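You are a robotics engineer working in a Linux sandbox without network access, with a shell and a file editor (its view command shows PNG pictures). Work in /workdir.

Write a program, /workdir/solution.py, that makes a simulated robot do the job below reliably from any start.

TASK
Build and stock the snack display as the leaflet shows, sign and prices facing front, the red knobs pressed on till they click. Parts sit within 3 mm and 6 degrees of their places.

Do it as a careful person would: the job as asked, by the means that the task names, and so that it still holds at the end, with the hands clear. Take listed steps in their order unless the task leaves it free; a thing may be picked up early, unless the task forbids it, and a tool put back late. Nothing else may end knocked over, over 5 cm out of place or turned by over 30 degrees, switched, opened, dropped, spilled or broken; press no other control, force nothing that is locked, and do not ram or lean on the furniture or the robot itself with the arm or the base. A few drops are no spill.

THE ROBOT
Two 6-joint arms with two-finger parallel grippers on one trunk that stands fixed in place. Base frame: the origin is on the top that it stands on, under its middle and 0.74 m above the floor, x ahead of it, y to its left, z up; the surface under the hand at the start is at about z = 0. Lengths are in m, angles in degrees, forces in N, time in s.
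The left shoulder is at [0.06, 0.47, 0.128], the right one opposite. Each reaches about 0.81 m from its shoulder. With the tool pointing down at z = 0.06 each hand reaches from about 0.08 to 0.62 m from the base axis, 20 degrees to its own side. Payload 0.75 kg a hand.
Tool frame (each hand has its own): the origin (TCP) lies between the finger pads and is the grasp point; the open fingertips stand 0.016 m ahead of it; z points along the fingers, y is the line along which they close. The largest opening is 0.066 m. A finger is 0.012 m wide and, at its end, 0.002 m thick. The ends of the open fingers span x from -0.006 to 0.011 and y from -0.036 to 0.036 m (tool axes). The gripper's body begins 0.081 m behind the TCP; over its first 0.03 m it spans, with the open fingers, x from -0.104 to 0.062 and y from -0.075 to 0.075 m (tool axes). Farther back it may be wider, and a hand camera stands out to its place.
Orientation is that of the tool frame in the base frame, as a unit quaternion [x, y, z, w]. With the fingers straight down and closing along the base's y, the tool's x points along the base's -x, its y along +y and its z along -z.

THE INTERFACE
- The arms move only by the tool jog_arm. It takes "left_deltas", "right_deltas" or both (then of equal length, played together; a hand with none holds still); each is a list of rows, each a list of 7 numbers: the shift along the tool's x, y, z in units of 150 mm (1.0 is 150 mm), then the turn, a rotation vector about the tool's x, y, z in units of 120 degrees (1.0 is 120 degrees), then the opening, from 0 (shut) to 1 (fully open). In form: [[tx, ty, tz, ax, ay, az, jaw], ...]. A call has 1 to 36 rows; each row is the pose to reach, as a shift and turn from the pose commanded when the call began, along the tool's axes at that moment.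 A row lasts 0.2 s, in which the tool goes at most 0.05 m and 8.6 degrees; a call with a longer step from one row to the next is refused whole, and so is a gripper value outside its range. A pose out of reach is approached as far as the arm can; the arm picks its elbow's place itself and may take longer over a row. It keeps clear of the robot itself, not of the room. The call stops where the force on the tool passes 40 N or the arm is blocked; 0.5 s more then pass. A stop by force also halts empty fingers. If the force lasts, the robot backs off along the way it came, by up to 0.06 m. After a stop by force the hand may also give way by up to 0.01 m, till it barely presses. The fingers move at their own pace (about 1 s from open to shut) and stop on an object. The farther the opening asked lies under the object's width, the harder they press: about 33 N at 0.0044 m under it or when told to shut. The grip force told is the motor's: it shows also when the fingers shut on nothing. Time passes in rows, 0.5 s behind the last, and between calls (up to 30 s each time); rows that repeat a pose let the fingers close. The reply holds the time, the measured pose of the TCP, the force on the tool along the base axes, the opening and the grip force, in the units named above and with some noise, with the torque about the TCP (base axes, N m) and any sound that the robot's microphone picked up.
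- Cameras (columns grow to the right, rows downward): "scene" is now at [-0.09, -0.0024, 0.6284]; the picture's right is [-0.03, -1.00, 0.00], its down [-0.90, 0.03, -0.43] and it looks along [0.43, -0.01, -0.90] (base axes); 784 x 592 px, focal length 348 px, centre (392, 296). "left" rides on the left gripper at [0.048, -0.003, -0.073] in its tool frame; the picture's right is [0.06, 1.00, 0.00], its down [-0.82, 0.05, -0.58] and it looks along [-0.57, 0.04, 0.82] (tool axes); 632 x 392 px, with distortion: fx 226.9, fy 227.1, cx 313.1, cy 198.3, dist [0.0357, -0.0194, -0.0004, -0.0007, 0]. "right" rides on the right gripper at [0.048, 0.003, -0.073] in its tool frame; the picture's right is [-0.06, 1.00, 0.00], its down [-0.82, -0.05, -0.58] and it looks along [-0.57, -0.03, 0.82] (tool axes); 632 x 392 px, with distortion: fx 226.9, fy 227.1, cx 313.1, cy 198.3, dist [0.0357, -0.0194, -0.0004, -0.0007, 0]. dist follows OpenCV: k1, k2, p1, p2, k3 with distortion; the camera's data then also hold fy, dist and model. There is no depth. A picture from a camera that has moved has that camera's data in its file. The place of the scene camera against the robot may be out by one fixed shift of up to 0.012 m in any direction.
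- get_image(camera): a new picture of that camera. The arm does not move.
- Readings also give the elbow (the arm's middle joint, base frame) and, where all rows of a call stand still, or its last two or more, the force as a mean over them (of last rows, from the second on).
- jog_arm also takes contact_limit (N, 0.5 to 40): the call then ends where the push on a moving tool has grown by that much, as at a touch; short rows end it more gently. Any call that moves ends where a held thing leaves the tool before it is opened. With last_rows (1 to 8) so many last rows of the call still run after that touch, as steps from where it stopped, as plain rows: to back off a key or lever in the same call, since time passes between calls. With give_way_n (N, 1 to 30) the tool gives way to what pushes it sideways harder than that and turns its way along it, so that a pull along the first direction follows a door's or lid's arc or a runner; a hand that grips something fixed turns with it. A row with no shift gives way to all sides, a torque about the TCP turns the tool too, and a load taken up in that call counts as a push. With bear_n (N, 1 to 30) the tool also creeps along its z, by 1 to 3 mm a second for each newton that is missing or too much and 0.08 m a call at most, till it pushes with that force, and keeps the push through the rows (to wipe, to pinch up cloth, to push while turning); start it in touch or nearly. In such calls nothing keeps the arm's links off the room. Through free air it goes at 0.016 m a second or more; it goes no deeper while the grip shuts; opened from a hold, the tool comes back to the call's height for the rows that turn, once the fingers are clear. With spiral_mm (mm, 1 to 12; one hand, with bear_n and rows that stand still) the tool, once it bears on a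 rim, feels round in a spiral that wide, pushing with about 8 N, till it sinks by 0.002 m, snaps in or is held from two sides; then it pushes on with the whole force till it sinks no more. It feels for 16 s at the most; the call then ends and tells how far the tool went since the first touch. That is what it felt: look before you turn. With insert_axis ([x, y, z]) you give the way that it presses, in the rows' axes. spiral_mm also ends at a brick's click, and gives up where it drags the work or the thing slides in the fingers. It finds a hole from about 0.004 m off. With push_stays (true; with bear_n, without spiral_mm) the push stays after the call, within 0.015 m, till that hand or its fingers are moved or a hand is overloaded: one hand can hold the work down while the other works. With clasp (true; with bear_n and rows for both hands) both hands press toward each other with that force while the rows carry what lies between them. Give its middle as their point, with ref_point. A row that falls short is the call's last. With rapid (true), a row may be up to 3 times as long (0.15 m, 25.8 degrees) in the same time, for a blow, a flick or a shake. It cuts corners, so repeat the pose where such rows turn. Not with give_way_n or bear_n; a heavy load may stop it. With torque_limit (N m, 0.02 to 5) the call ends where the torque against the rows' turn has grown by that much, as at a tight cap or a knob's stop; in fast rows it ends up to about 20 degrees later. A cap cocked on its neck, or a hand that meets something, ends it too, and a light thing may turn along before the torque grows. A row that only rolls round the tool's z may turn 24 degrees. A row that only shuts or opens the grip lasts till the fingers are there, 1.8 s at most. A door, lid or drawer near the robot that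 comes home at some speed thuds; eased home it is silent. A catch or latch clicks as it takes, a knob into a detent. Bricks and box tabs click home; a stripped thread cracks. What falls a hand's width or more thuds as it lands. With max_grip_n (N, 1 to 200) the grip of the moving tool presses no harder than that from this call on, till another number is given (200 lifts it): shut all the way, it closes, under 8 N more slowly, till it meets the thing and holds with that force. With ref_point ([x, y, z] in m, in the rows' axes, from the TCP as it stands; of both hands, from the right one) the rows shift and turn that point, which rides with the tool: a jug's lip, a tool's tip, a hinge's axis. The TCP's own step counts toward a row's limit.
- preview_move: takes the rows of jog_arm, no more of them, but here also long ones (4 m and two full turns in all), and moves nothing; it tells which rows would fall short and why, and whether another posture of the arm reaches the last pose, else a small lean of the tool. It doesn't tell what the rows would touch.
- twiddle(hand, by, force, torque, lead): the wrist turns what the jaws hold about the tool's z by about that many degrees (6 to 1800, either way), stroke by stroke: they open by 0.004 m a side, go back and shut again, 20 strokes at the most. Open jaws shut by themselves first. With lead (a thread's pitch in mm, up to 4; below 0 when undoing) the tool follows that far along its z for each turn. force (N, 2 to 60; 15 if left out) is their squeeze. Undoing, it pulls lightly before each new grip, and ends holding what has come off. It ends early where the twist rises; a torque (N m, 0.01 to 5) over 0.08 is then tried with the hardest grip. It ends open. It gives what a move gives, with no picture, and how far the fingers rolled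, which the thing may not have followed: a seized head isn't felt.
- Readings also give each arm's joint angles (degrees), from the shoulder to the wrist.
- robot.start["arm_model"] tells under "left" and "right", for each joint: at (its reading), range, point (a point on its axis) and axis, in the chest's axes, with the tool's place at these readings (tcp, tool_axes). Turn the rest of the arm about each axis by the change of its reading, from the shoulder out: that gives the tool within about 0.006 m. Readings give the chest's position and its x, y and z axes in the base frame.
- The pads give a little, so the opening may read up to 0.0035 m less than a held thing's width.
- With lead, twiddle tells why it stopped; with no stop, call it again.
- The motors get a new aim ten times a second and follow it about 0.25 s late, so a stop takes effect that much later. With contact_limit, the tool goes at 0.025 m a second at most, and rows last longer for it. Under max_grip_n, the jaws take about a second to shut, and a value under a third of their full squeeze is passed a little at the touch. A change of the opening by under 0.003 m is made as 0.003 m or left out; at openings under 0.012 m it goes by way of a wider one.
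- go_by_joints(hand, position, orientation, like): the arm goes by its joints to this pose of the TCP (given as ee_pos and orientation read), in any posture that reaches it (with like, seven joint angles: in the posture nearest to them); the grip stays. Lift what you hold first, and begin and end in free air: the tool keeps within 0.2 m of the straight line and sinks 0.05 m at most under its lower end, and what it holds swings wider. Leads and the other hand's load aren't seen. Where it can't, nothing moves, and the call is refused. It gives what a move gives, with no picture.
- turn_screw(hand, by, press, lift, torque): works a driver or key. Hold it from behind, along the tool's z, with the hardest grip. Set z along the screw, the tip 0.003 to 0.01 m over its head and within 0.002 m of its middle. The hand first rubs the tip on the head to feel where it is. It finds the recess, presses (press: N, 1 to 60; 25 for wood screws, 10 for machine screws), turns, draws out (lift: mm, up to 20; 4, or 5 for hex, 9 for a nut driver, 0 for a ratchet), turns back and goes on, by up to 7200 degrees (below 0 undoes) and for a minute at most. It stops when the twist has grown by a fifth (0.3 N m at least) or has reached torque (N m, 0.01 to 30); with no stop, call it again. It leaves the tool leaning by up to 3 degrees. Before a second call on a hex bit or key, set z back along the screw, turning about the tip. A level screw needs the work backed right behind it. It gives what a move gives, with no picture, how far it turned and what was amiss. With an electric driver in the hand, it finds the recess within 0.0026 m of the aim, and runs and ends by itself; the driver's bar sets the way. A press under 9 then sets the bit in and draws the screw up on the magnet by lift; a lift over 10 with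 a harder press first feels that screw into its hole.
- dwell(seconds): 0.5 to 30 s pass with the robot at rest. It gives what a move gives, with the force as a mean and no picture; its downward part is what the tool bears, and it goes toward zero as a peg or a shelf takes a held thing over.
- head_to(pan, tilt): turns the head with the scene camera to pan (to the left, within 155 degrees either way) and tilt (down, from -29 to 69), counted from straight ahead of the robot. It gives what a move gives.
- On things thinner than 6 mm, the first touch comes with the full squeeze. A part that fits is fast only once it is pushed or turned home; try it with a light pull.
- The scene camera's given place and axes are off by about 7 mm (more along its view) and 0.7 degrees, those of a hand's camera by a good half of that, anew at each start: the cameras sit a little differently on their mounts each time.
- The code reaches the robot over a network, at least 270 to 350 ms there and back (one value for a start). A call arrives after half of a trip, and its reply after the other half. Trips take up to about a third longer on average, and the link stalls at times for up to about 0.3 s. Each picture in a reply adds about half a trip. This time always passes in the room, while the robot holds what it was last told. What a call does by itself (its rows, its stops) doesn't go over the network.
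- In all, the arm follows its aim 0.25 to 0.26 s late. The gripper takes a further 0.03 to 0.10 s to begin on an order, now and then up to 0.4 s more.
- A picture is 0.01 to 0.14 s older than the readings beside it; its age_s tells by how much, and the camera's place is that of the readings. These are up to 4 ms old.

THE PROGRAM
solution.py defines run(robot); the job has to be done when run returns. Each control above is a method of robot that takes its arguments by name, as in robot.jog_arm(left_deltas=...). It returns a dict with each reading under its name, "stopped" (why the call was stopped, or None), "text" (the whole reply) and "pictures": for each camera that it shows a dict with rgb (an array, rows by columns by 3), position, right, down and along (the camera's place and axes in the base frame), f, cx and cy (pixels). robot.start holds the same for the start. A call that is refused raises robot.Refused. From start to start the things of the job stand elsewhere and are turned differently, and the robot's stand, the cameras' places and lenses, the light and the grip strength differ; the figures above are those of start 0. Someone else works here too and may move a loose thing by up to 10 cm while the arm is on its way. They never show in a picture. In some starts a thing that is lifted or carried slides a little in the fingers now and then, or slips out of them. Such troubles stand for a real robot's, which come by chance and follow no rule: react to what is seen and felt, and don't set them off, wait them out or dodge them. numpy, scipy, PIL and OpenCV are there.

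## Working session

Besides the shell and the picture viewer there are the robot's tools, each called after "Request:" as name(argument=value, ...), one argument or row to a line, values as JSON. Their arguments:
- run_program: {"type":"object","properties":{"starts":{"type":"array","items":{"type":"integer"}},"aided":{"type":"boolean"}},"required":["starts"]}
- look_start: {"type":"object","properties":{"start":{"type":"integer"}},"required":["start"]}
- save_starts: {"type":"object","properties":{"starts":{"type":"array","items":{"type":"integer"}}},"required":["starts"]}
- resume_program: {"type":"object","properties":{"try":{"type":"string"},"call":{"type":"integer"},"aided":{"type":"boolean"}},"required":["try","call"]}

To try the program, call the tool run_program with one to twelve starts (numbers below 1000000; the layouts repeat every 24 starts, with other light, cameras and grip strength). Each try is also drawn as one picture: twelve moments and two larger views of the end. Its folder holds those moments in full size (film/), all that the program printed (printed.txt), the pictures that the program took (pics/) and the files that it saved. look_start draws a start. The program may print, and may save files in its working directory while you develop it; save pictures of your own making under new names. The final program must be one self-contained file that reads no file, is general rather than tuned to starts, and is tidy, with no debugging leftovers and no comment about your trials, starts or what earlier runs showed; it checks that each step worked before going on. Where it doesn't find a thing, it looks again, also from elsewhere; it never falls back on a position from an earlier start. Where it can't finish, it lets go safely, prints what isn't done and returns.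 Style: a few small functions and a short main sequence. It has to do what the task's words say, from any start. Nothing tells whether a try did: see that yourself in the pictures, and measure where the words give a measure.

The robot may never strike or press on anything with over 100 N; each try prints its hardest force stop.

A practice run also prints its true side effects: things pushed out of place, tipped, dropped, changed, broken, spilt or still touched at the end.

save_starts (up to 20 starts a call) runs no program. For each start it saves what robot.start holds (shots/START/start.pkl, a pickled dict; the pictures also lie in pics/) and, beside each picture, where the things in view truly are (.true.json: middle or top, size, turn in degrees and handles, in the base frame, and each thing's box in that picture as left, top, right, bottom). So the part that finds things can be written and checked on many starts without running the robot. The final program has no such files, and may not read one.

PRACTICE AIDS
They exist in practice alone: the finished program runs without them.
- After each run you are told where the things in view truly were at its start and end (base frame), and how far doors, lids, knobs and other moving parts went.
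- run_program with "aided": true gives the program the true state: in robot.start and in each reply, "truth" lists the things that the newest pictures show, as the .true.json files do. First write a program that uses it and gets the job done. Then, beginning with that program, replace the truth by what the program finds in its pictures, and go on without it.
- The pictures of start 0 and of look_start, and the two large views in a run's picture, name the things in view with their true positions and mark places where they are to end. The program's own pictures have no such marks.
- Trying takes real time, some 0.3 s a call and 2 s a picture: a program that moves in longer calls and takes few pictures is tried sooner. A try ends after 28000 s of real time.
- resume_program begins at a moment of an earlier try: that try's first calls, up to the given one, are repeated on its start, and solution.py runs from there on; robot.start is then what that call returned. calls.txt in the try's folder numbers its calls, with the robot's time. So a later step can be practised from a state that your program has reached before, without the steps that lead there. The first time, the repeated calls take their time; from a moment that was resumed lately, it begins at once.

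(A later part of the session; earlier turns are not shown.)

```bash
cd /workdir; ls; wc -l src/*.py; cat build.sh; cat src/h_job.py
```

```text
build.sh
dev
exp
leaf.py
pics
runs
shots
solution.py
src
src_019
src_020
src_022
src_027
src_028
start0
v
   142 src/a_geometry.py
   122 src/b_parts.py
   165 src/c_belief.py
   244 src/d_vision.py
   359 src/e_world.py
   404 src/f_plan.py
   192 src/g_arm.py
   504 src/h_job.py
  2132 total
#!/bin/bash
# usage: build.sh [extra dev files...]  -> solution.py
cd /workdir; python - "$@" <<'P'
import sys,glob
parts=[open(f).read().strip('\n') for f in sorted(glob.glob('src/*.py'))+sys.argv[1:]]
open('solution.py','w').write('\n\n\n'.join(parts)+'\n'); compile(open('solution.py').read(),'solution.py','exec')
P
wc -l solution.py


# ---------------------------------------------------------------- the job

class Seat:
    """Where a part goes in. Its mouth lies amid one or two points (mm) of the parts that bear it; it sinks by depth from there."""

    def __init__(self, name, kind, bearers, depth, colour=None):
        self.name, self.kind, self.bearers, self.depth, self.colour = name, kind, bearers, depth * MM, colour
        self.part = None

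    def points(self):
        return np.array([carry(seat.part.pose(), np.array([point]) * MM)[0] for seat, point in self.bearers])

    def mouth(self, world):
        points, T = self.points(), world.plinth.pose()
        along = T[:3, :3].T @ (points[-1] - points[0])
        T[:3, 3] = points.mean(0)
        return T @ spin(Z, np.arctan2(along[Y], along[X] + 1e-9))

    def ready(self):
        return not self.part and all(seat.part for seat, _ in self.bearers)

    def takes(self, part):
        return part.kind == self.kind and self.colour in (None, part.colour) and not part.seated

    def home(self, world):
        return self.mouth(world) @ shift(z=-self.depth)

    def fill(self, world, part):
        part.reset(world.plinth, inv(world.plinth.pose()) @ self.home(world), doubt(0.4, 0.4, 0.3, 0.5))
        part.seated, self.part = True, part


def leaflet_steps(world):
    """The seats, in the order of the leaflet."""
    plinth, hands = Seat('plinth', 'plinth', [], 0), {'left': -1, 'right': 1}
    plinth.part = world.plinth
    masts = [Seat(f'{name} mast', 'mast', [(plinth, (s * MAST_X, MAST_Y, PLATE))], SOCKET) for name, s in hands.items()]
    header = Seat('header', 'header', [(mast, (0, 0, 208)) for mast in masts], 65.5)
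    knobs = [Seat(f'{name} knob', 'knob', [(mast, (0, 0, 208))], 10) for name, mast in zip(hands, masts)]
    risers = [Seat(f'{name} riser', 'riser', [(plinth, (s * PEG_X, REAR_ROW, 36))], 14) for name, s in hands.items()]
    shelves = {'lower': Seat('lower shelf', 'shelf', [(plinth, (s * PEG_X, FRONT_ROW, 36)) for s in (-1, 1)], 14),
               'upper': Seat('upper shelf', 'shelf', [(riser, (0, 0, 54)) for riser in risers], 14)}
    bags = [Seat(f'{row} {colour} bag', 'bag', [(shelves[row], (COLUMNS[colour] + s * 26, 0, 24)) for s in (-1, 1)], 16, colour)
            for row in ('upper', 'lower') for colour in ('green', 'pink', 'blue')]
    tags = [Seat(f'{colour} tag', 'tag', [(plinth, (x, TAG_ROW, PLATE))], 12, colour) for colour, x in COLUMNS.items()]
    return masts + [header] + knobs + risers + list(shelves.values()) + bags + tags


DOWN, AWKWARD, CLEAR = -np.eye(3)[Z], 8, 0.5
LOOKOUTS = np.array([(x, y, 0.02) for x in (0.1, 0.3, 0.52) for y in (-0.38, -0.13, 0.13, 0.38)])


def choose(world, seat):
    """The part for a seat, and its next move."""
    moves, trouble = [], Trouble(f'no {seat.kind} is to be seen')
    for part in filter(seat.takes, world.known()):
        try:
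            moves.append((part, plan_move(world, part, seat.home(world), seat.depth + 8 * MM)))
        except Trouble as error:
            trouble = error
    if not moves:
        raise trouble
    return min(moves, key=lambda entry: entry[1].cost)


def clear_spot(world, seat):
    """Returns a loose part that stands where the one for a seat would change hands, with a move that gets it out of the way."""
    bare, same_seat = copy.deepcopy((world, seat))
    for part in bare.loose():
        part.known = part is bare.plinth or same_seat.takes(part)
    move = choose(bare, same_seat)[1]
    if move.spot is None or move.cost > FAR_FETCHED:
        return None
    return move_away(world, neighbours(world, move.spot[:3, 3], list(filter(seat.takes, world.parts))), move.spot[:3, 3])


def next_move(world, seat):
    """Where the parts for a seat are hemmed in, or have no spot to change hands at, another has to be moved first."""
    clearings = [make_room(world, part) for part in filter(seat.takes, world.known())]
    if clearings and all(clearings):
        return clearings[0]
    part, move = choose(world, seat)
    return (move.cost > FAR_FETCHED and clear_spot(world, seat)) or (part, move)


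def foresee(world, seats):
    """Builds in thought. Returns a part that the display would be in the way of by its turn, with a move that prevents it."""
    future, seats = copy.deepcopy((world, seats))
    for seat in seats:
        waiting = list(filter(seat.takes, future.known()))
        if not (waiting and seat.ready()):
            continue
        part, cost = waiting[0], np.inf
        with contextlib.suppress(Trouble):
            part, move = choose(future, seat)
            cost = move.cost
        if cost > AWKWARD:
            with contextlib.suppress(Trouble):
                real = world.parts[future.parts.index(part)]
                early = plan_move(world, real, seat.home(future), seat.depth + 8 * MM, Room.of(future, [part]))
                if early.cost < min(cost - 2, FAR_FETCHED):
                    return real, early
        part.local, part.seated, seat.part = seat.home(future), True, part
    return None


def sits(part, home):
    """A seat holds a part from all sides, so what tells most is whether it has gone down."""
    off, tilt = carry(inv(home), part.middle()[None])[0] - part.shape.middle, step_of(inv(home) @ part.pose())[3:]
    return -8 * MM < off[Z] < 4 * MM and norm(off[:2]) < 5 * MM and norm(tilt[:2 + bool(part.shape.turns)]) < 8 * DEG


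class Insertion:
    """Rolls a held part into its seat; where it stands on the rim, lifts it and tries again a little aside, or from another side."""

    def __init__(self, job, arm, seat, turn):
        self.job, self.world, self.arm, self.part, self.seat, self.turn = job, job.world, arm, arm.load, seat, turn
        self.supports = list(dict.fromkeys([self.world.plinth] + [bearer.part for bearer, _ in seat.bearers]))
        self.aside = np.eye(4)
        self.way = self.entries()[0]

    def entries(self):
        """The ways in for the part as it lies in the fingers now."""
        arm, T = self.arm, self.place(shift(z=-self.seat.depth))
        palm, pads = arm_gaps(Room.of(self.world, [self.part]), arm.side, inverse(arm.side, T), arm.grip.width)
        swung = np.any(abs(step_of(arm.grip.pose @ self.part.local)[3:]) > np.array([20, 20, 9]) * DEG)
        if swung or palm < -MM or pads < -3 * MM or excess(readings(self.world, arm.side, T)) > DEG:
            raise Trouble(f'the {self.part} has shifted in the fingers')
        return best_entries(self.world, arm.side, self.part, arm.grip.width, self.place)

    def place(self, T):
        """The pose of the hand that holds the part at T over the mouth."""
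        return self.seat.mouth(self.world) @ self.aside @ T @ self.turn @ inv(self.part.local)

    def where(self):
        return step_of(inv(self.seat.mouth(self.world) @ self.aside) @ self.part.pose() @ inv(self.turn))

    def height(self):
        """How far the highest point of the part's foot is over the mouth."""
        off, points, (half_x, half_y) = self.where(), self.seat.points(), TIPS[self.part.kind][:2]
        return off[Z] + abs(off[3]) * half_y * MM + abs(off[4]) * max(half_x * MM, norm(points[-1] - points[0]) / 2)

    def look(self):
        verdicts = self.job.look(self.arm, self.part, *self.supports)
        if {verdicts.get(support) for support in self.supports} - {None} == {False} and self.where()[Z] > 0:
            before = self.seat.points()
            self.job.glance()
            if norm(self.seat.points() - before).max() > 8 * MM:
                raise Trouble(f'the place for the {self.part} is not where it was')

    def come_over(self):
        """Stops nearby, where the load and the fingers hide least of the seat."""
        arm, world, T = self.arm, self.world, self.place(shift(z=10 * MM) @ self.way[0])
        route, best = Route(world, arm.side, arm.grip.width, self.part), (-1, T)
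        for offset in [np.zeros(3)] + [np.r_[at, z] * MM for z in (5, 35) for radius in (22, 45) for at in disc(radius, corners=8)]:
            poses = shift(*np.outer([1, 0.6, 0.3], offset).T) @ T
            if within_limits(readings(world, arm.side, poses)).all() and np.all(route.gaps(inverse(arm.side, poses)).T > [15 * MM, 10 * MM, 6 * MM]):
                sight = np.sqrt(world.sight(arm.side, poses[0], self.supports, self.seat.points())).sum() / (1 + 4 * norm(offset))
                best = max(best, (sight, poses[0]), key=lambda option: option[0])
        arm.travel(best[1])
        self.look()

    def line_up(self, extra=0.0):
        """Comes down to the mouth the way the entry goes on, which takes up the joints' slack."""
        arm, lift = self.arm, shift(z=max(0, 6 * MM + extra - self.where()[Z])) @ self.arm.tool.pose()
        first, second = (self.place(shift(z=extra) @ T) for T in self.way[:2])
        arm.must_follow(arm.line(lift, 5 * MM) + arm.line(first, start=lift) + [arm.tool.reading_for(second)], 0.6, ease=False)
        if not extra:
            self.look()
        return norm(self.where()[:3] - self.way[1, :3, 3]) < 2.2 * MM

    def roll_in(self):
        """Tells whether the part has dipped into the mouth; a soft bag seems to do so a little even on the rim."""
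        for k, station in enumerate(self.way[2:], 2):
            if self.arm.step(self.place(station), free=k == 2) or self.where()[Z] > max(station[Z, 3] + 5 * MM, -1.5 * MM):
                break
        self.look()
        return self.height() < (-5.5 if self.part.kind == 'bag' else -3.5) * MM and norm(self.where()[:2]) < 5 * MM

    def sink(self):
        """Goes down in stages for as long as the part is seen to follow; the last bit it falls by itself."""
        self.aside, depth = np.eye(4), self.seat.depth
        for stage in range(5):
            before = self.height()
            goal = max(before - (12 + 30 * stage) * MM, -depth - MM)
            self.arm.follow(self.arm.line(self.place(shift(z=goal))), 0.7, ease=False, free=False, contact_limit=25)
            self.look()
            stuck = norm(self.where()[3:5]) > 8 * DEG or (stage and self.height() > before - 1.5 * MM)
            if stuck or self.height() < 4.5 * MM - depth:
                break
        return self.height() < -min(depth / 2, 12 * MM) and norm(self.where()[:2]) < 5 * MM

    def click(self):
        """Presses harder and harder till the click is heard, and eases off."""
        for force in (14, 20, 26, 32):
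            if not self.arm.clicked:
                self.arm.press(force)
        self.arm.press(1, 20)
        if not self.arm.clicked:
            self.look()
        return self.arm.clicked or self.where()[Z] < -9 * MM

    def run(self):
        self.come_over()
        for attempt in range(8):
            ways = self.entries()
            self.way = ways[attempt // 2 % len(ways)]
            self.line_up(8 * MM)
            self.aside = shift(*RANDOM.normal(0, 0.25 * MM * min(attempt, 5), 3) * [1, 1, 0.6])
            any(self.line_up() for _ in range(3))
            hooked = self.roll_in()
            if (hooked or self.arm.clicked) and self.click() if self.part.kind == 'knob' else hooked and self.sink():
                return
        raise Trouble(f'the {self.part} does not go in')


class Job:
    def __init__(self, robot):
        self.robot, start = robot, robot.start
        self.world = World({side: joints_in(start, side) for side in SIDES}, start['pictures'])
        self.arms = {side: Arm(robot, self.world, side) for side in SIDES}
        self.seats, self.upset = leaflet_steps(self.world), False
        self.sign = next(seat for seat in self.seats if seat.kind == 'header')
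        for side in SIDES:
            self.world.align_camera(self.world.picture(side, start['pictures'][side]))

    def snap(self, camera):
        return self.world.picture(camera, self.robot.get_image(camera=camera)['pictures'][camera])

    def look(self, arm, *subjects):
        """Takes a picture from a hand, and tells which of the subjects are where they are thought to be."""
        for part in subjects:
            if part is arm.load:
                part.loosen(SLIP / 64, arm.tool.pose())
            else:
                part.loosen(doubt(0.3, 0.15, 0.15, 0.2) if part.parent else doubt(0.3, 0, 0, 0.2), shift(*part.middle()))
        return self.world.track(self.snap(arm.side), subjects)

    def check(self, arm, part):
        if self.look(arm, part).get(part) is False:
            part.doubted = True
            raise Trouble(f'the {part} is not where it was')

    def glance(self):
        """Checks the loose parts with the scene camera, and finds those that have moved."""
        world, picture = self.world, self.snap('scene')
        for part in world.loose():
            part.loosen(doubt(0.5, 0, 0, 0.3), shift(*part.middle()))
        verdicts = world.track(picture, world.loose())
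        for part in world.parts:
            if not part.parent and not verdicts.get(part) and (part in verdicts or not part.known):
                detect(world, picture, part)
            if part is world.plinth and not world.leaflet:
                world.leaflet, world.wall = find_leaflet(world, picture), find_wall(picture)
        return picture

    def survey(self):
        for arm in self.arms.values():
            arm.park()
        self.glance()

    def views(self, target, count, toward=None):
        """Takes a hand to views of a point, one after the other; the nearer hand goes first."""
        for side in sorted(SIDES, key=lambda side: norm(shoulder(side) - target)):
            for T in viewpoints(self.world, side, target, count, toward):
                arm = self.use(side)
                arm.travel(T)
                yield arm

    def search(self, part):
        """Looks from a hand where a part was seen last, and then all over the table."""
        last = part.middle() * [1, 1, 0.2]
        for target in [last, last] + sorted(LOOKOUTS, key=lambda lookout: norm(lookout - last)):
            for arm in itertools.islice(self.views(target, 1), 1):
                picture = self.snap(arm.side)
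                mark = self.world.track(picture, [part]).get(part) or 0
                mark = detect(self.world, picture, part, max(0.45, mark + 0.03)) or mark
                if mark > CLEAR and norm(part.middle() - arm.tool.pose()[:3, 3]) < 0.26 + self.world.floor():
                    part.doubted, part.searches = False, 0
                    return
        part.known, part.doubted, part.searches = False, True, part.searches + 1
        raise Trouble(f'the {part} is not to be found')

    def read_print(self, part):
        views = self.views(part.middle(), 2, part.pose()[:3, Y])
        while part.print_votes < 1 and (arm := next(views, None)):
            self.check(arm, part)
        if part.print_votes < 0.3:
            part.doubted = True
            raise Trouble(f'the print on the {part} is not to be seen')

    def begin(self):
        """Finds all parts, and looks at the plinth from several sides, which tells how the arms' readings are off."""
        for arm in self.arms.values():
            arm.rise()
        self.robot.head_to(pan=0, tilt=58)
        self.survey()
        if not self.world.plinth.known:
            raise Trouble('the plinth is not to be seen')
        for arm in self.views(self.world.plinth.middle(), 3):
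            self.check(arm, self.world.plinth)
        self.find_all()

    def find_all(self):
        """Searches for the parts that are in doubt or unseen, the tallest first."""
        for part in sorted(self.world.parts, key=lambda part: -part.shape.middle[Z]):
            if not part.parent and (part.doubted or not part.known) and part.searches < 2:
                with contextlib.suppress(Trouble):
                    self.search(part)

    def use(self, side):
        """Gets the other arm out of the way of this one."""
        self.arms['left' if side == 'right' else 'right'].park()
        return self.arms[side]

    def grasp(self, arm, part, move):
        def hand(back=0.0):
            return part.pose() @ move.pick_turn @ move.grip.pose @ shift(z=-back)

        facing = part.pose()[:3, Y]
        part.tried[arm.side, move.grip] += 1
        arm.spread(opening_for(move.grip.width, PICK_PLAY))
        arm.travel(hand(move.grip.back))
        self.check(arm, part)
        if facing @ part.pose()[:3, Y] < 0.9 and part.shape.turns:
            raise Trouble(f'the {part} is turned another way')
        if norm(arm.tool.pose()[:3, 3] - hand(move.grip.back)[:3, 3]) > 25 * MM:
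            arm.must_follow(arm.line(hand(move.grip.back)))
            self.check(arm, part)
        arm.approach(hand(), hand()[:3, Z] * move.grip.back, 1.8 * MM)
        arm.take(part, move)

    def pick(self, arm, part, move):
        self.grasp(arm, part, move)
        arm.must_follow(arm.line(shift(z=LIFT * (2.2 if part.pose()[Z, 3] > 0.14 else 1)) @ arm.tool.pose()))
        self.look(arm, part)

    def set_down(self, arm, move):
        """Leaves the load at a spot on the table."""
        def over(height):
            return shift(z=height) @ move.spot @ move.put_turn @ inv(part.local)

        part = arm.load
        arm.travel(over(LIFT))
        self.look(arm, part)
        arm.approach(over(3 * MM), DOWN * 15 * MM, 4 * MM, ease=False)
        arm.step(over(-2 * MM), free=False)
        arm.release(PICK_PLAY)
        part.turn(inv(move.put_turn))
        part.loosen(doubt(1.5, 1.5, 3, 2))
        T = part.pose()
        part.pin(None, shift(*T[:2, 3]) @ spin(Z, np.arctan2(T[Y, X], T[X, X])), doubt(50, 0.2, 0.15, 50))
        arm.back_off()
        self.check(arm, part)

    def shift_part(self, part, move):
        arm = self.use(move.side)
        self.pick(arm, part, move)
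        self.set_down(arm, move)
        part.tried[arm.side, move.grip] -= 1

    def insert(self, arm, seat, turn):
        """Brings the load into its seat; one that leaves the fingers right there may have fallen in."""
        part = arm.load
        try:
            Insertion(self, arm, seat, turn).run()
        except Trouble:
            if arm.load or norm(part.pose()[:3, 3] - seat.home(self.world)[:3, 3]) > seat.depth + 15 * MM:
                raise
            part.known, part.doubted = True, False
        self.leave(arm, part, seat)

    def leave(self, arm, part, seat):
        """Lets go of a part in its seat, and checks that it sits there; a knob's click is proof of that."""
        pressed, level = part.kind == 'knob', (seat.home(self.world) @ arm.grip.pose)[Z, 3]
        arm.release(widest_play(self.world, arm.side, part, arm.grip), 8 * MM * pressed)
        seat.fill(self.world, part)
        arm.back_off(max(0, level + 10 * MM - arm.tool.pose()[Z, 3]) * pressed)
        if not (arm.clicked and pressed):
            self.verify(arm, seat)

    def verify(self, arm, seat):
        """Looks at a seat, from up to three sides; a part that does not sit there counts as loose again."""
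        world, part, verdicts = self.world, seat.part, []
        for leeway, arm in zip((1, 4, 7), itertools.chain([arm], self.views(part.middle(), 2))):
            part.loosen(doubt(leeway, 6, 2 * leeway, 1 + leeway))
            verdicts.append(self.look(arm, part, world.plinth).get(part))
            if verdicts[-1] and sits(part, seat.home(world)):
                break
        else:
            if set(verdicts) != {None}:
                part.attach(None)
                part.seated, part.doubted, seat.part = False, not verdicts[-1], None
                raise Trouble(f'the {part} does not sit in its place')
        seat.fill(world, part)

    def leans(self, picture):
        """Whether the masts have rocked over in their sockets with the header on them; they do not come back by themselves."""
        world, header = self.world, self.sign.part
        header.loosen(np.diag([0, 0, 0, (4 * DEG) ** 2, 0, 0]), world.plinth.pose() @ shift(y=MAST_Y * MM, z=(PLATE - SOCKET) * MM))
        if world.confirm(picture, header) and not sits(header, self.sign.home(world)):
            return True
        self.sign.fill(world, header)
        return False

    def review(self):
        """Glances over the table; a sign that leans is taken by the header and drawn upright."""
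        world, header = self.world, self.sign.part
        for _ in range(4):
            picture = self.glance()
            if not (header and self.leans(picture)):
                return
            take = cheapest(ways_to_take(world, Room.of(world, [header]), header))
            arm = self.use(take.side)
            self.grasp(arm, header, Move(take.cost, take, take))
            with contextlib.suppress(Trouble):
                arm.follow(arm.line(self.sign.home(world) @ inv(header.local), 5 * MM), 0.5, contact_limit=25)
            arm.release(PICK_PLAY)
            self.sign.fill(world, header)
            arm.back_off()
            arm.park()
        raise Trouble('the sign stays leaning')

    def prepare(self):
        """Moves those parts beforehand that the display would be in the way of."""
        for part in self.world.loose():
            if part.kind in PRINTS:
                self.read_print(part)
        for _ in range(8):
            if not (early := foresee(self.world, self.seats)):
                return
            self.shift_part(*early)
            self.glance()

    def install(self, seat):
        """Brings a part to a seat, setting it down to grip it anew as often as that takes."""
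        if seat.part:
            return
        self.review()
        if not any(map(seat.takes, self.world.known())):
            self.search(next(filter(seat.takes, self.world.parts)))
        for _ in range(6):
            if seat.kind in PRINTS:
                self.read_print(next(filter(seat.takes, self.world.known())))
            part, move = next_move(self.world, seat)
            if move.spot is None:
                arm = self.use(move.side)
                self.pick(arm, part, move)
                self.insert(arm, seat, move.put_turn)
                return
            self.shift_part(part, move)
        raise Trouble(f'the {seat.kind} does not get nearer to its place')

    def recover(self):
        """Empties the hands, and finds out anew where everything is."""
        for arm in self.arms.values():
            arm.settle()
        self.glance()
        self.survey()
        for arm in self.arms.values():
            if arm.load:
                self.set_down(arm, plan_rest(self.world, arm.load, [arm.present_use()]))
        self.find_all()

    def persist(self, step, *arguments, tries=4):
        """Tries a step till it works, and tells whether it did."""
        for _ in range(tries):
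            try:
                if self.upset:
                    self.recover()
                    self.upset = False
                step(*arguments)
                return True
            except (Trouble, self.robot.Refused, ValueError, ArithmeticError) as trouble:
                print(f'Trouble: {trouble}')
                self.upset = True
        return False

    def build(self):
        for seat in self.seats:
            if self.world.rearranged:
                self.persist(self.prepare)
                self.world.rearranged = False
            if not self.persist(self.install, seat, tries=8):
                return

    def finish(self):
        """Leaves the hands empty and clear, and tells what is not done."""
        if not self.persist(self.survey):
            for arm in self.arms.values():
                with contextlib.suppress(Trouble, self.robot.Refused):
                    arm.let_down()
        upright = self.persist(self.review)
        missing = [seat.name for seat in self.seats if not seat.part or (seat is self.sign and not upright)]
        print('Not in place: ' + ', '.join(missing) if missing else 'The display is built and stocked.')


def run(robot):
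    job = Job(robot)
    if job.persist(job.begin):
        job.build()
    job.finish()
```

```bash
cd /workdir; cat src/f_plan.py
```

```text
# ---------------------------------------------------------------- planning: grips, places to regrip, and ways between them

LIFT, PICK_PLAY, PUT_PLAY, REGRIP = 35 * MM, 7 * MM, 2.5 * MM, 2.5
ALIKE = {kind: spin(Z, np.arange(0, 360, 360 if kind in PRINTS else 180 if shape.turns else 7.5) * DEG) for kind, shape in SHAPES.items()}


class Grip:
    """A pose of the tool on a part, with the fingers' opening there, and how far back they are clear of the part."""

    def __init__(self, kind, pose, width, cost):
        self.pose, self.width, self.cost = pose, width, cost
        points = carry(inv(pose), SHAPES[kind].points)
        between = abs(points[:, X] - 2 * MM) < 10 * MM - 0.3 * points[:, Z].clip(-0.06, 0)
        self.back = np.clip(26 * MM - points[between, Z].min(), 25 * MM, 60 * MM)
        self.sound = np.all(Room([(inv(pose), b) for b in SHAPES[kind].blocks]).gaps(PALM_BALLS[:, :3]) > PALM_BALLS[:, 3] + 4 * MM)


def hold(width, spots, ahead, headings, leans, cost=0.0, best=0, blind=99):
    """Grips that pinch the spots (x, z) with the fingers' point ahead of the TCP.

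    With a lean above 0 the camera is on top, and from the lean called blind on it cannot see the part's foot.
    """
    return [(shift(x * MM, 0, z * MM) @ spin(Z, heading * DEG) @ spin(Y, np.pi + lean * DEG) @ shift(-2 * MM, 0, -ahead * MM),
             width * MM, cost + ((lean - best) / 50) ** 2 + 3 * (lean >= blind)) for x, z in spots for heading in headings for lean in leans]


def both(x, z):
    return [(-x, z), (x, z)]


LEANS, SLIGHT = range(-60, 61, 10), range(-30, 31, 10)
HOLDS = {
    'mast': hold(18, [(0, 75), (0, 100), (0, 130)], 0, [0], range(40, 91, 10), best=60)
            + hold(18, [(0, 130)], 0, [0], range(-70, -39, 10), 2, best=-50) + hold(12, [(0, 195)], 0, [0], LEANS, 8),
    'header': hold(6, [(0, 40)], 0, [0, 180], LEANS) + hold(6, both(35, 40), 0, [0, 180], LEANS, 0.3) + hold(6, both(65, 40), 0, [0, 180], LEANS, 1),
    'knob': hold(27, [(0, 18.5)], 3, [0], range(-30, 61, 10), best=-10, blind=10) + hold(27, [(0, 18.5)], 3, [0], (-60, -50, -40), 3, best=-10),
    'riser': hold(28, [(0, 30)], 3, [0], LEANS),
    'shelf': hold(40, [(0, 16)], 5, [0], LEANS) + hold(40, both(33, 16), 5, [0], LEANS, 0.3) + hold(40, both(66, 16), 5, [0], LEANS, 3)
             + hold(13, both(33, 20), 8, [90], SLIGHT, 1) + hold(27.5, both(106.25, 20), 8, [90], SLIGHT, 4),
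    'bag': hold(52, [(0, 45), (0, 56)], 5, [90], LEANS, blind=20) + hold(52, [(0, 68)], 8, [90], LEANS, 0.5, blind=20)
           + hold(26, [(0, 33)], 5, [0], LEANS, 0.7, blind=10) + hold(3.3, [(0, 76.5)], 11, [0], range(-50, 51, 10), 6, blind=10),
    'tag': hold(36, [(0, 25)], 8, [90, 270], LEANS, blind=20) + hold(36, [(0, 27)], 11, [90, 270], range(-15, 11, 5), 0.5)
           + hold(14, [(0, 25)], 8, [0, 180], LEANS, 0.3),
}
# Shallow grips, for parts that lie on their sides.
HOLDS['mast'] += hold(18, [(0, 100), (0, 130)], 10, [0], (-70, -60, 50, 60, 70, 80, 90), 4, best=60)
HOLDS['knob'] += hold(27, [(0, 18.5)], 8, [0], (-60, -40, -20, 20, 40, 50), 4)
HOLDS['tag'] += hold(36, [(0, 22)], 13, [90, 270], (-60, -50, 40, 50), 3)


def opening_for(width, play):
    return min(width + 2 * play, OPENING)


class Room:
    """The blocks that a moving arm has to keep clear of."""

    def __init__(self, placed):
        blocks = np.array([b for _, b in placed])
        self.frames = inv(np.array([T for T, _ in placed]) @ shift(*blocks[:, :3].T)).astype(np.float32)
        self.halves, self.radii = blocks[:, None, 3:6].astype(np.float32), blocks[:, 6:].astype(np.float32)

    @classmethod
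    def of(cls, world, but=()):
        placed = [(np.eye(4), b) for b in BODY_BLOCKS] + [(part.pose(), b) for part in world.known(but) for b in part.shape.blocks]
        return cls(placed + [make(world) for make, seen in ((leaflet_block, world.leaflet), (wall_block, world.wall)) if seen is not None])

    def distances(self, points, chosen):
        beyond = abs(carry(self.frames[chosen], points.astype(np.float32))) - self.halves[chosen]
        x, y, z = beyond[..., X] + self.radii[chosen], beyond[..., Y] + self.radii[chosen], beyond[..., Z]
        flat = np.hypot(x.clip(0), y.clip(0)) + np.minimum(np.maximum(x, y), 0) - self.radii[chosen]
        return np.hypot(flat.clip(0), z.clip(0)) + np.minimum(np.maximum(flat, z), 0)

    def gaps(self, points):
        """How far each point is from the nearest block, as long as that is under 0.08 m."""
        flat = points.reshape(-1, 3)
        middle = flat.mean(0)
        near = self.distances(middle[None], slice(None))[:, 0] < norm(flat - middle).max() + 0.08
        return self.distances(flat, near).min(0, initial=1).reshape(points.shape[:-1])


def arm_gaps(room, side, q, width, floor=0.0):
    """The least gap of the palm and links, and that of the fingers."""
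    middles, radii = arm_balls(side, q, width)
    gaps = [np.minimum(room.gaps(middles[..., k, :]), middles[..., k, Z] - floor) - radii[k] for k in (PALM, FINGERS, LINKS)]
    return np.minimum(gaps[0].min(-1), gaps[2].min(-1)), gaps[1].min(-1)


def widest_play(world, side, part, grip):
    """How far the fingers can open where they stand, and still back out freely."""
    room, q = Room.of(world, [part]), inverse(side, world.tools[side].pose() @ shift(z=-np.linspace(0, grip.back, 4)))
    plays = [play for play in np.arange(3, 9) * MM if arm_gaps(room, side, q, opening_for(grip.width, play))[1].min() > 1.5 * MM]
    return max(plays, default=PUT_PLAY)


def strain(q):
    """Grows towards the ends of the joints' ranges, and has no end beyond them."""
    near = np.exp(-np.minimum(q - JOINT_LOW, JOINT_HIGH - q).clip(-AT_A_PINCH) / (np.array([3, 5, 10, 10, 8, 10]) * DEG)).sum(-1)
    return np.where(within_limits(q), near, np.inf)


BODY, SHYNESS = Room([(np.eye(4), b) for b in BODY_BLOCKS]), 13 * MM
GRIPS = {kind: [grip for grip in (Grip(kind, *entry) for entry in entries) if grip.sound] for kind, entries in HOLDS.items()}


class Use:
    """How a hand takes or leaves a part at a place: with which grip, from which side of the part, and at what cost."""

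    def __init__(self, side, grip, turn=None, cost=np.inf):
        self.side, self.grip, self.turn, self.cost = side, grip, turn, cost


def readings(world, side, T):
    tool = world.tools[side]
    return inverse(side, T) - tool.offsets(tool.q)


def rate(world, room, part, place, side, grip, rise=LIFT, play=PICK_PLAY):
    """The best way to use a grip at a place: free and easy on the joints, also on the ways back and up."""
    T = place @ ALIKE[part.kind] @ grip.pose
    stations = np.stack([T, T @ shift(z=-grip.back / 2), T @ shift(z=-grip.back), shift(z=rise / 2) @ T, shift(z=rise) @ T], 1)
    q = readings(world, side, stations)
    costs = strain(q).max(1) + np.where(np.ptp(q, axis=1).max(1) < 60 * DEG, 0, np.inf)
    chosen = np.argsort(costs)[:np.isfinite(costs).sum()][:24]
    if not len(chosen):
        return Use(side, grip)
    palm, tips = (gaps.min(1) for gaps in arm_gaps(room, side, inverse(side, stations[chosen]), opening_for(grip.width, play)))
    own = np.minimum(*arm_gaps(BODY, side, q[chosen, :4:3], opening_for(grip.width, play), -1)).min(1) - SHYNESS
    crowding = np.exp(-abs(palm) / (10 * MM)) + np.exp(-abs(tips) / (2 * MM)) + np.exp(-own.clip(-8 * MM) / (5 * MM))
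    costs = np.where((palm > 3 * MM) & (tips > 0), costs[chosen] + 3 * crowding, np.inf)
    return Use(side, grip, ALIKE[part.kind][chosen[costs.argmin()]], costs.min())


def guess(world, room, part, places, side, grip):
    """Roughly what rate would find at each of many places; a few balls stand for the arm."""
    q = readings(world, side, places[:, None] @ ALIKE[part.kind][::1 + len(ALIKE[part.kind]) // 8] @ grip.pose)
    costs = strain(q) + 0.3 * RANDOM.random(q.shape[:-1])
    q, costs = q[np.arange(len(q)), costs.argmin(1)], costs.min(1)
    if (reached := np.isfinite(costs)).any():
        middles, radii = arm_balls(side, q[reached], grip.width)
        gaps = np.minimum(room.gaps(middles[:, COARSE]), middles[:, COARSE, Z]) - radii[COARSE]
        costs[reached] += 3 * np.exp(-gaps.min(1).clip(-25 * MM) / (10 * MM))
    return costs


# The half sizes of what enters (mm), how far the part is tipped about y and x as it does, and how far it keeps off the wall (mm; below 0 over a pin).
ROUND = [(1, 0), (0.7, 0.7), (0, 1)]
TIPS = {'mast': (12, 12, 12 * np.array(ROUND), 1.5), 'header': (6, 6, [(0, 17)], -1.4), 'knob': (6, 6, 16 * np.array(ROUND), -1.5),
        'riser': (3, 3, 10 * np.array(ROUND), -0.5), 'shelf': (3, 3, [(0, 9)], -0.5), 'bag': (26, 13, [(5, 11)], 1.8), 'tag': (18, 7, [(7, 15)], 1.5)}
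HEIGHTS = np.array([9, 4.5, 2, -1, -3.5, -6, -9])


def entry(kind, x, y):
    """A way into a seat, as poses over its mouth: the lowest point dips in beside the wall, leans on it, and the part rights itself."""
    half_x, half_y, _, margin = TIPS[kind]
    boxy = kind in ('bag', 'tag')
    tip = np.interp(HEIGHTS, [-9, 4.5, 9], [0, 1.5, 1.7]) * DEG
    aside = margin * np.interp(HEIGHTS, [-9, -4, 0, 4.5, 9], [0, 0.8, -1, -2.5, -2.5])[:, None] * (np.sign if boxy else unit)(np.array([x, y]))
    drop = tip * norm(np.array([half_x * x, half_y * y])) * (1.4 if boxy else 1)
    return shift(*aside.T * MM, (HEIGHTS + drop + (kind == 'knob') * (HEIGHTS > -5) * 2) * MM) @ motion(np.outer(tip, [0, 0, 0, -y, x, 0]))


def best_entries(world, side, part, width, place):
    """Entries that are easy on the joints, turn none of them back, and keep clear; place gives the hand's poses for them."""
    room, rated = Room.of(world, [part]), []
    top = part.shape.outline[part.shape.outline[:, Z] > 20 * MM]
    tips = sorted({(s * x, t * y) for x, y in TIPS[part.kind][2] for s in (-1, 1) for t in (-1, 1)})
    for (x, y), scale in itertools.product(tips, (1, 0.6, 0.2)):
        way = entry(part.kind, x * scale, y * scale)
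        poses = place(way)
        q = readings(world, side, poses)
        palm, pads = arm_gaps(room, side, inverse(side, poses), width)
        if within_limits(q).all() and palm.min() > -MM:
            near = min(pads.min(), room.gaps(carry(poses[:3] @ part.local, top)).min() if part.kind != 'header' else 1)
            steps = np.diff(q[:5], axis=0)
            wavering = Arm.SLACK / DEG @ np.exp(-(steps * np.sign(steps.sum(0))).min(0).clip(0) / (0.2 * DEG))
            rated.append((strain(q).max() + 3 * np.exp(-palm.min() / (10 * MM)) + 3 * np.exp(-near / (2 * MM)) + wavering - 3 * scale, way))
    if not rated:
        raise Trouble(f'the {side} arm cannot tip the {part} into its place')
    rated.sort(key=lambda option: option[0])
    return [way for cost, way in rated[:4] if cost < rated[0][0] + 1.5]


class Move:
    """One hand takes the part, and leaves it at its seat or at a spot on the table."""

    def __init__(self, cost, take, leave, spot=None):
        self.cost, self.side, self.grip, self.pick_turn, self.put_turn, self.spot = cost, take.side, take.grip, take.turn, leave.turn, spot


def cheapest(options):
    return min(options, key=lambda option: option.cost)


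def wear(part, side, grip):
    """The cost of a grip for being like those that have failed on the part."""
    return sum(count * np.exp(-norm(step_of(inv(failed.pose) @ grip.pose)) / 0.3) for (hand, failed), count in part.tried.items() if hand == side)


def ways_to_take(world, room, part):
    takes = [rate(world, room, part, part.pose(), side, grip) for side in SIDES for grip in GRIPS[part.kind]]
    for take in takes:
        take.cost += 0.3 * take.grip.cost + wear(part, take.side, take.grip)
    return takes


def plan_move(world, part, goal, rise, later=None):
    """The next move that gets a part to its goal, by way of a free spot on the table if no one grip suits both ends.

    With later, the room as it will be at the part's turn, the move ends at a spot where the part can wait for that.
    """
    room = Room.of(world, [part])
    takes = ways_to_take(world, room, part)
    leaves = [rate(world, later or room, part, goal, take.side, take.grip, rise, PUT_PLAY) for take in takes]
    for leave in leaves:
        leave.cost = 2 * leave.cost + 0.7 * leave.grip.cost + wear(part, leave.side, leave.grip)
    if np.isinf(cheapest(leaves).cost):
        raise Trouble(f'no hand can bring the {part} to its place')
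    if np.isinf(cheapest(takes).cost):
        raise Trouble(f'no hand can take the {part}')
    best = cheapest(Move(np.inf if later else take.cost + leave.cost, take, leave) for take, leave in zip(takes, leaves))
    for _ in range(4):
        if best.cost > cheapest(takes).cost + cheapest(leaves).cost + REGRIP + 1.5:
            best = cheapest([best] + regrips(world, (room, later or room), part, takes, leaves))
        if best.cost < FAR_FETCHED:
            break
    if np.isinf(best.cost):
        raise Trouble(f'there is no room to grip the {part} anew')
    return best


FAR_FETCHED = 50


def regrips(world, rooms, part, takes, leaves):
    """Moves to free spots, each with the cost of going on from there; a spot that leads no further is a last resort."""
    spots, ends = free_spots(world, rooms, part), []
    for room, uses in zip(rooms, (takes, leaves)):
        uses = sorted((use for use in uses if np.isfinite(use.cost)), key=lambda use: use.cost)[:60]
        ends.append((uses, np.array([use.cost + guess(world, room, part, spots, use.side, use.grip) for use in uses])))
    detour = FAR_FETCHED + 20 * norm(spots[:, :3, 3] - world.plinth.middle())
    hopes = ends[0][1].min(0) + np.minimum(ends[1][1].min(0), detour) + RANDOM.exponential(0.5, len(spots))
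    moves = []
    for k in np.argsort(hopes)[:min(14, np.isfinite(hopes).sum())]:
        best = []
        for room, (uses, costs) in zip(rooms, ends):
            rated = [(uses[i], rate(world, room, part, spots[k], uses[i].side, uses[i].grip)) for i in np.argsort(costs[:, k] + RANDOM.random(len(uses)))[:7]]
            best.append(min(((far.cost + here.cost, far, here) for far, here in rated), key=lambda entry: entry[0]))
        moves.append(Move(best[0][0] + REGRIP + min(best[1][0], detour[k]), *best[0][1:], spots[k]))
    return moves


def plan_rest(world, part, takes, shun=None):
    """A move that leaves a part upright on the table, well away from the point to shun."""
    room, moves = Room.of(world, [part]), []
    spots = free_spots(world, [room], part)
    if shun is not None:
        spots = spots[norm(spots[:, :3, 3] - shun) > 0.2]
    for take in takes:
        costs = guess(world, room, part, spots, take.side, take.grip) + RANDOM.random(len(spots))
        for spot in spots[np.argsort(costs)[:25]]:
            leave = rate(world, room, part, spot, take.side, take.grip)
            moves.append(Move(take.cost + leave.cost, take, leave, spot))
    if not any(np.isfinite(move.cost) for move in moves):
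        raise Trouble(f'there is no room to put the {part} down')
    return cheapest(moves)


def move_away(world, parts, point):
    """The first of the parts that can be moved well away from a point, with that move."""
    for part in parts:
        takes = sorted(ways_to_take(world, Room.of(world, [part]), part), key=lambda take: take.cost)
        with contextlib.suppress(Trouble):
            return part, plan_rest(world, part, takes[:5], point)
    return None


def neighbours(world, point, but):
    """The loose parts near a point, the nearest first."""
    distances = {part: norm(carry(part.pose(), part.shape.outline) - point).min() for part in world.loose() if part not in (world.plinth, *but)}
    return sorted((part for part in distances if distances[part] < 0.18), key=distances.get)


def make_room(world, part):
    """Returns a loose neighbour that makes a part hard to take, with a move that gets it out of the way."""
    def effort(*gone):
        return cheapest(ways_to_take(world, Room.of(world, [part, *gone]), part)).cost

    near = neighbours(world, part.middle(), [part])
    if (now := effort()) > 6 and effort(*near) < now - 2:
        return move_away(world, sorted(near, key=effort), part.middle())
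    return None


def free_spots(world, rooms, part, count=400):
    """Upright poses of the part on the table with free room around it, drawn mostly from where both arms reach."""
    grid = free_table(world, 0.01)
    grid = grid[(grid[:, X] > 0.05) & (grid[:, X] < 0.6) & (abs(grid[:, Y]) < 0.44)]
    grid = grid[np.argsort(abs(grid[:, Y]) - RANDOM.gumbel(0, 0.1, len(grid)))[:4 * count]]
    spots = shift(*grid.T) @ spin(Z, RANDOM.uniform(0, 2 * np.pi, len(grid)))
    foot = part.shape.outline[part.shape.outline[:, Z] < 8 * MM][::2]
    return spots[np.min([room.gaps(carry(spots, foot)) for room in rooms], (0, 2)) > 15 * MM][:count]


def viewpoints(world, side, target, count, toward=None):
    """Easy, free poses of the hand, well apart, from which its camera sees a point ahead of the fingers."""
    turns = spin(Z, RANDOM.uniform(0, 2 * np.pi, 600)) @ spin(Y, np.pi + RANDOM.uniform(-50, 40, 600) * DEG)
    T = shift(*target) @ turns @ shift(x=-0.005, z=-RANDOM.uniform(0.045, 0.175, 600) - world.floor())
    q = inverse(side, T)
    T, q = T[strain(q) < 0.7], q[strain(q) < 0.7]
    clear = np.minimum(*arm_gaps(Room.of(world), side, q, OPENING, world.floor())) > 45 * MM if len(q) else []
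    T, q, chosen = T[clear], q[clear], []
    costs = strain(q) + 0.2 * norm(q - world.tools[side].q) + 3 * norm(T[:, :3, 3] - target) + 2 * (1 + T[:, Z, Z])
    if toward is not None:
        costs += 4 * np.maximum(0, 0.65 - abs(unit((T @ world.cameras[side].local)[:, :3, 3] - target) @ toward))
    for _ in range(min(count, len(q))):
        chosen.append(costs.argmin())
        costs = costs + 3 * np.exp(-norm(q - q[chosen[-1]]) / (45 * DEG))
    return T[chosen]


class Route:
    """Finds a way through the joints' space that keeps the arm and its load clear of everything."""

    def __init__(self, world, side, width, load=None, barred=(), floor=0.0):
        self.side, self.width, self.floor, self.room = side, width, floor, Room.of(world, [load])
        self.offsets = world.tools[side].offsets(world.tools[side].q)
        self.barred, self.margin = np.reshape(barred, (-1, 6)) + self.offsets, 25 * MM
        self.cargo = carry(load.local, load.shape.outline) if load else None

    def gaps(self, q):
        """For each posture, the least gap to the things in the room, and the height over the floor."""
        middles, radii = arm_balls(self.side, q, self.width)
        middles, radii = middles[:, :LINKS.stop], radii[:LINKS.stop]
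        gaps, heights = (self.room.gaps(middles) - radii).min(1), (middles[..., Z] - radii).min(1)
        if self.cargo is not None:
            points = carry(forward(self.side, q), self.cargo)
            gaps, heights = np.minimum(gaps, self.room.gaps(points).min(1)), np.minimum(heights, points[..., Z].min(1) + min(self.floor, 0.03))
        return np.c_[gaps, heights - self.floor]

    def free(self, a, b):
        q = np.linspace(a, b, 2 + int(abs((b - a) * [1, 1, 0.9, 0.5, 0.5, 0.3]).sum() / (2.2 * DEG)))
        if np.any(norm(q[:, None] - self.barred) < self.berths):
            return False
        for some in (q[len(q) // 2:][:1], *np.array_split(q, 1 + len(q) // 12)):
            tips = forward(self.side, some)[:, :3, 3]
            needed = np.min([gap + 0.25 * norm(tips - end)[:, None] - 0.002 for end, gap in self.ends], 0).clip(None, self.margin)
            if np.any(self.gaps(some) < needed):
                return False
        return True

    def way_out(self, q):
        """The straight way from a posture till the hand is well clear: upward with a load, else back along the fingers."""
        direction = -forward(self.side, q)[:3, Z] if self.cargo is None else np.eye(3)[Z]
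        path = inverse(self.side, shift(*np.outer(np.arange(0, 0.14, 0.01), direction).T) @ forward(self.side, q))
        easy = excess(path[1:] - self.offsets) < max(0, excess(q - self.offsets) + 0.5 * DEG)
        path = path[:np.argmin(np.r_[True, easy & (abs(np.diff(path, axis=0)).max(1) < 12 * DEG), False])]
        gaps = self.gaps(path).clip(None, 0.8 * self.margin)
        marks = gaps[:np.argmax(np.r_[np.any(gaps < gaps[0].clip(None, 4 * MM) - 2 * MM, 1), True])] @ [1, 0.3]
        return list(path[:1 + np.argmax(marks > marks.max() - MM)])

    def detour(self, trees):
        """A random posture near those that the trees have reached, or between them; mostly higher and drawn in."""
        start, goal = (tree[int(len(tree) * RANDOM.random() ** 2)][-1] for tree in trees)
        while True:
            share = RANDOM.choice([0, 1, RANDOM.random()])
            q = start + share * (goal - start)
            if RANDOM.random() < 0.5:
                q = inverse(self.side, shift(*RANDOM.normal([0, 0.02 * SIDES[self.side], 0.07], 0.05)) @ forward(self.side, q))
            else:
                q = q + RANDOM.normal([0, -14, 0, 0, 0, 0], [10, 12, 15, 15, 15, 15]) * DEG
            if within_limits(q := np.minimum(q - self.offsets, JOINT_HIGH - 0.5 * DEG)):
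                return q + self.offsets

    def shorten(self, path):
        for k in range(len(path) - 2, 0, -1):
            if self.free(path[k - 1], path[k + 1]):
                del path[k]
        return path

    def between(self, start, goal):
        """Grows a tree from each end till they meet, with less margin the longer that takes; returns the waypoints after start."""
        self.ends = [(forward(self.side, q)[:3, 3], self.gaps(q[None])[0]) for q in (start, goal)]
        self.berths = (0.8 * np.minimum(norm(self.barred - start), norm(self.barred - goal))).clip(None, 20 * DEG)
        if self.free(start, goal):
            return [goal]
        trees, found = ([[start]], [[goal]]), []
        for attempt in range(1200):
            q, joined, self.margin = self.detour(trees), [], np.interp(attempt, [150, 900], [25 * MM, 9 * MM])
            for tree in trees:
                nearest = sorted(tree, key=lambda branch: length(branch + [q]) + norm(branch[-1] - q))[:3]
                joined.append(next((branch for branch in nearest if self.free(branch[-1], q)), None))
                tree += [joined[-1] + [q]] if joined[-1] else []
            if all(joined):
                found.append(joined[0] + [q] + joined[1][::-1])
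            if len(found) > 2 or (found and attempt > 40):
                return self.shorten(min(found, key=length))[1:]
        raise Trouble(f'the {self.side} arm finds no free way')


def length(path):
    return norm(np.diff(path, axis=0)).sum()
```

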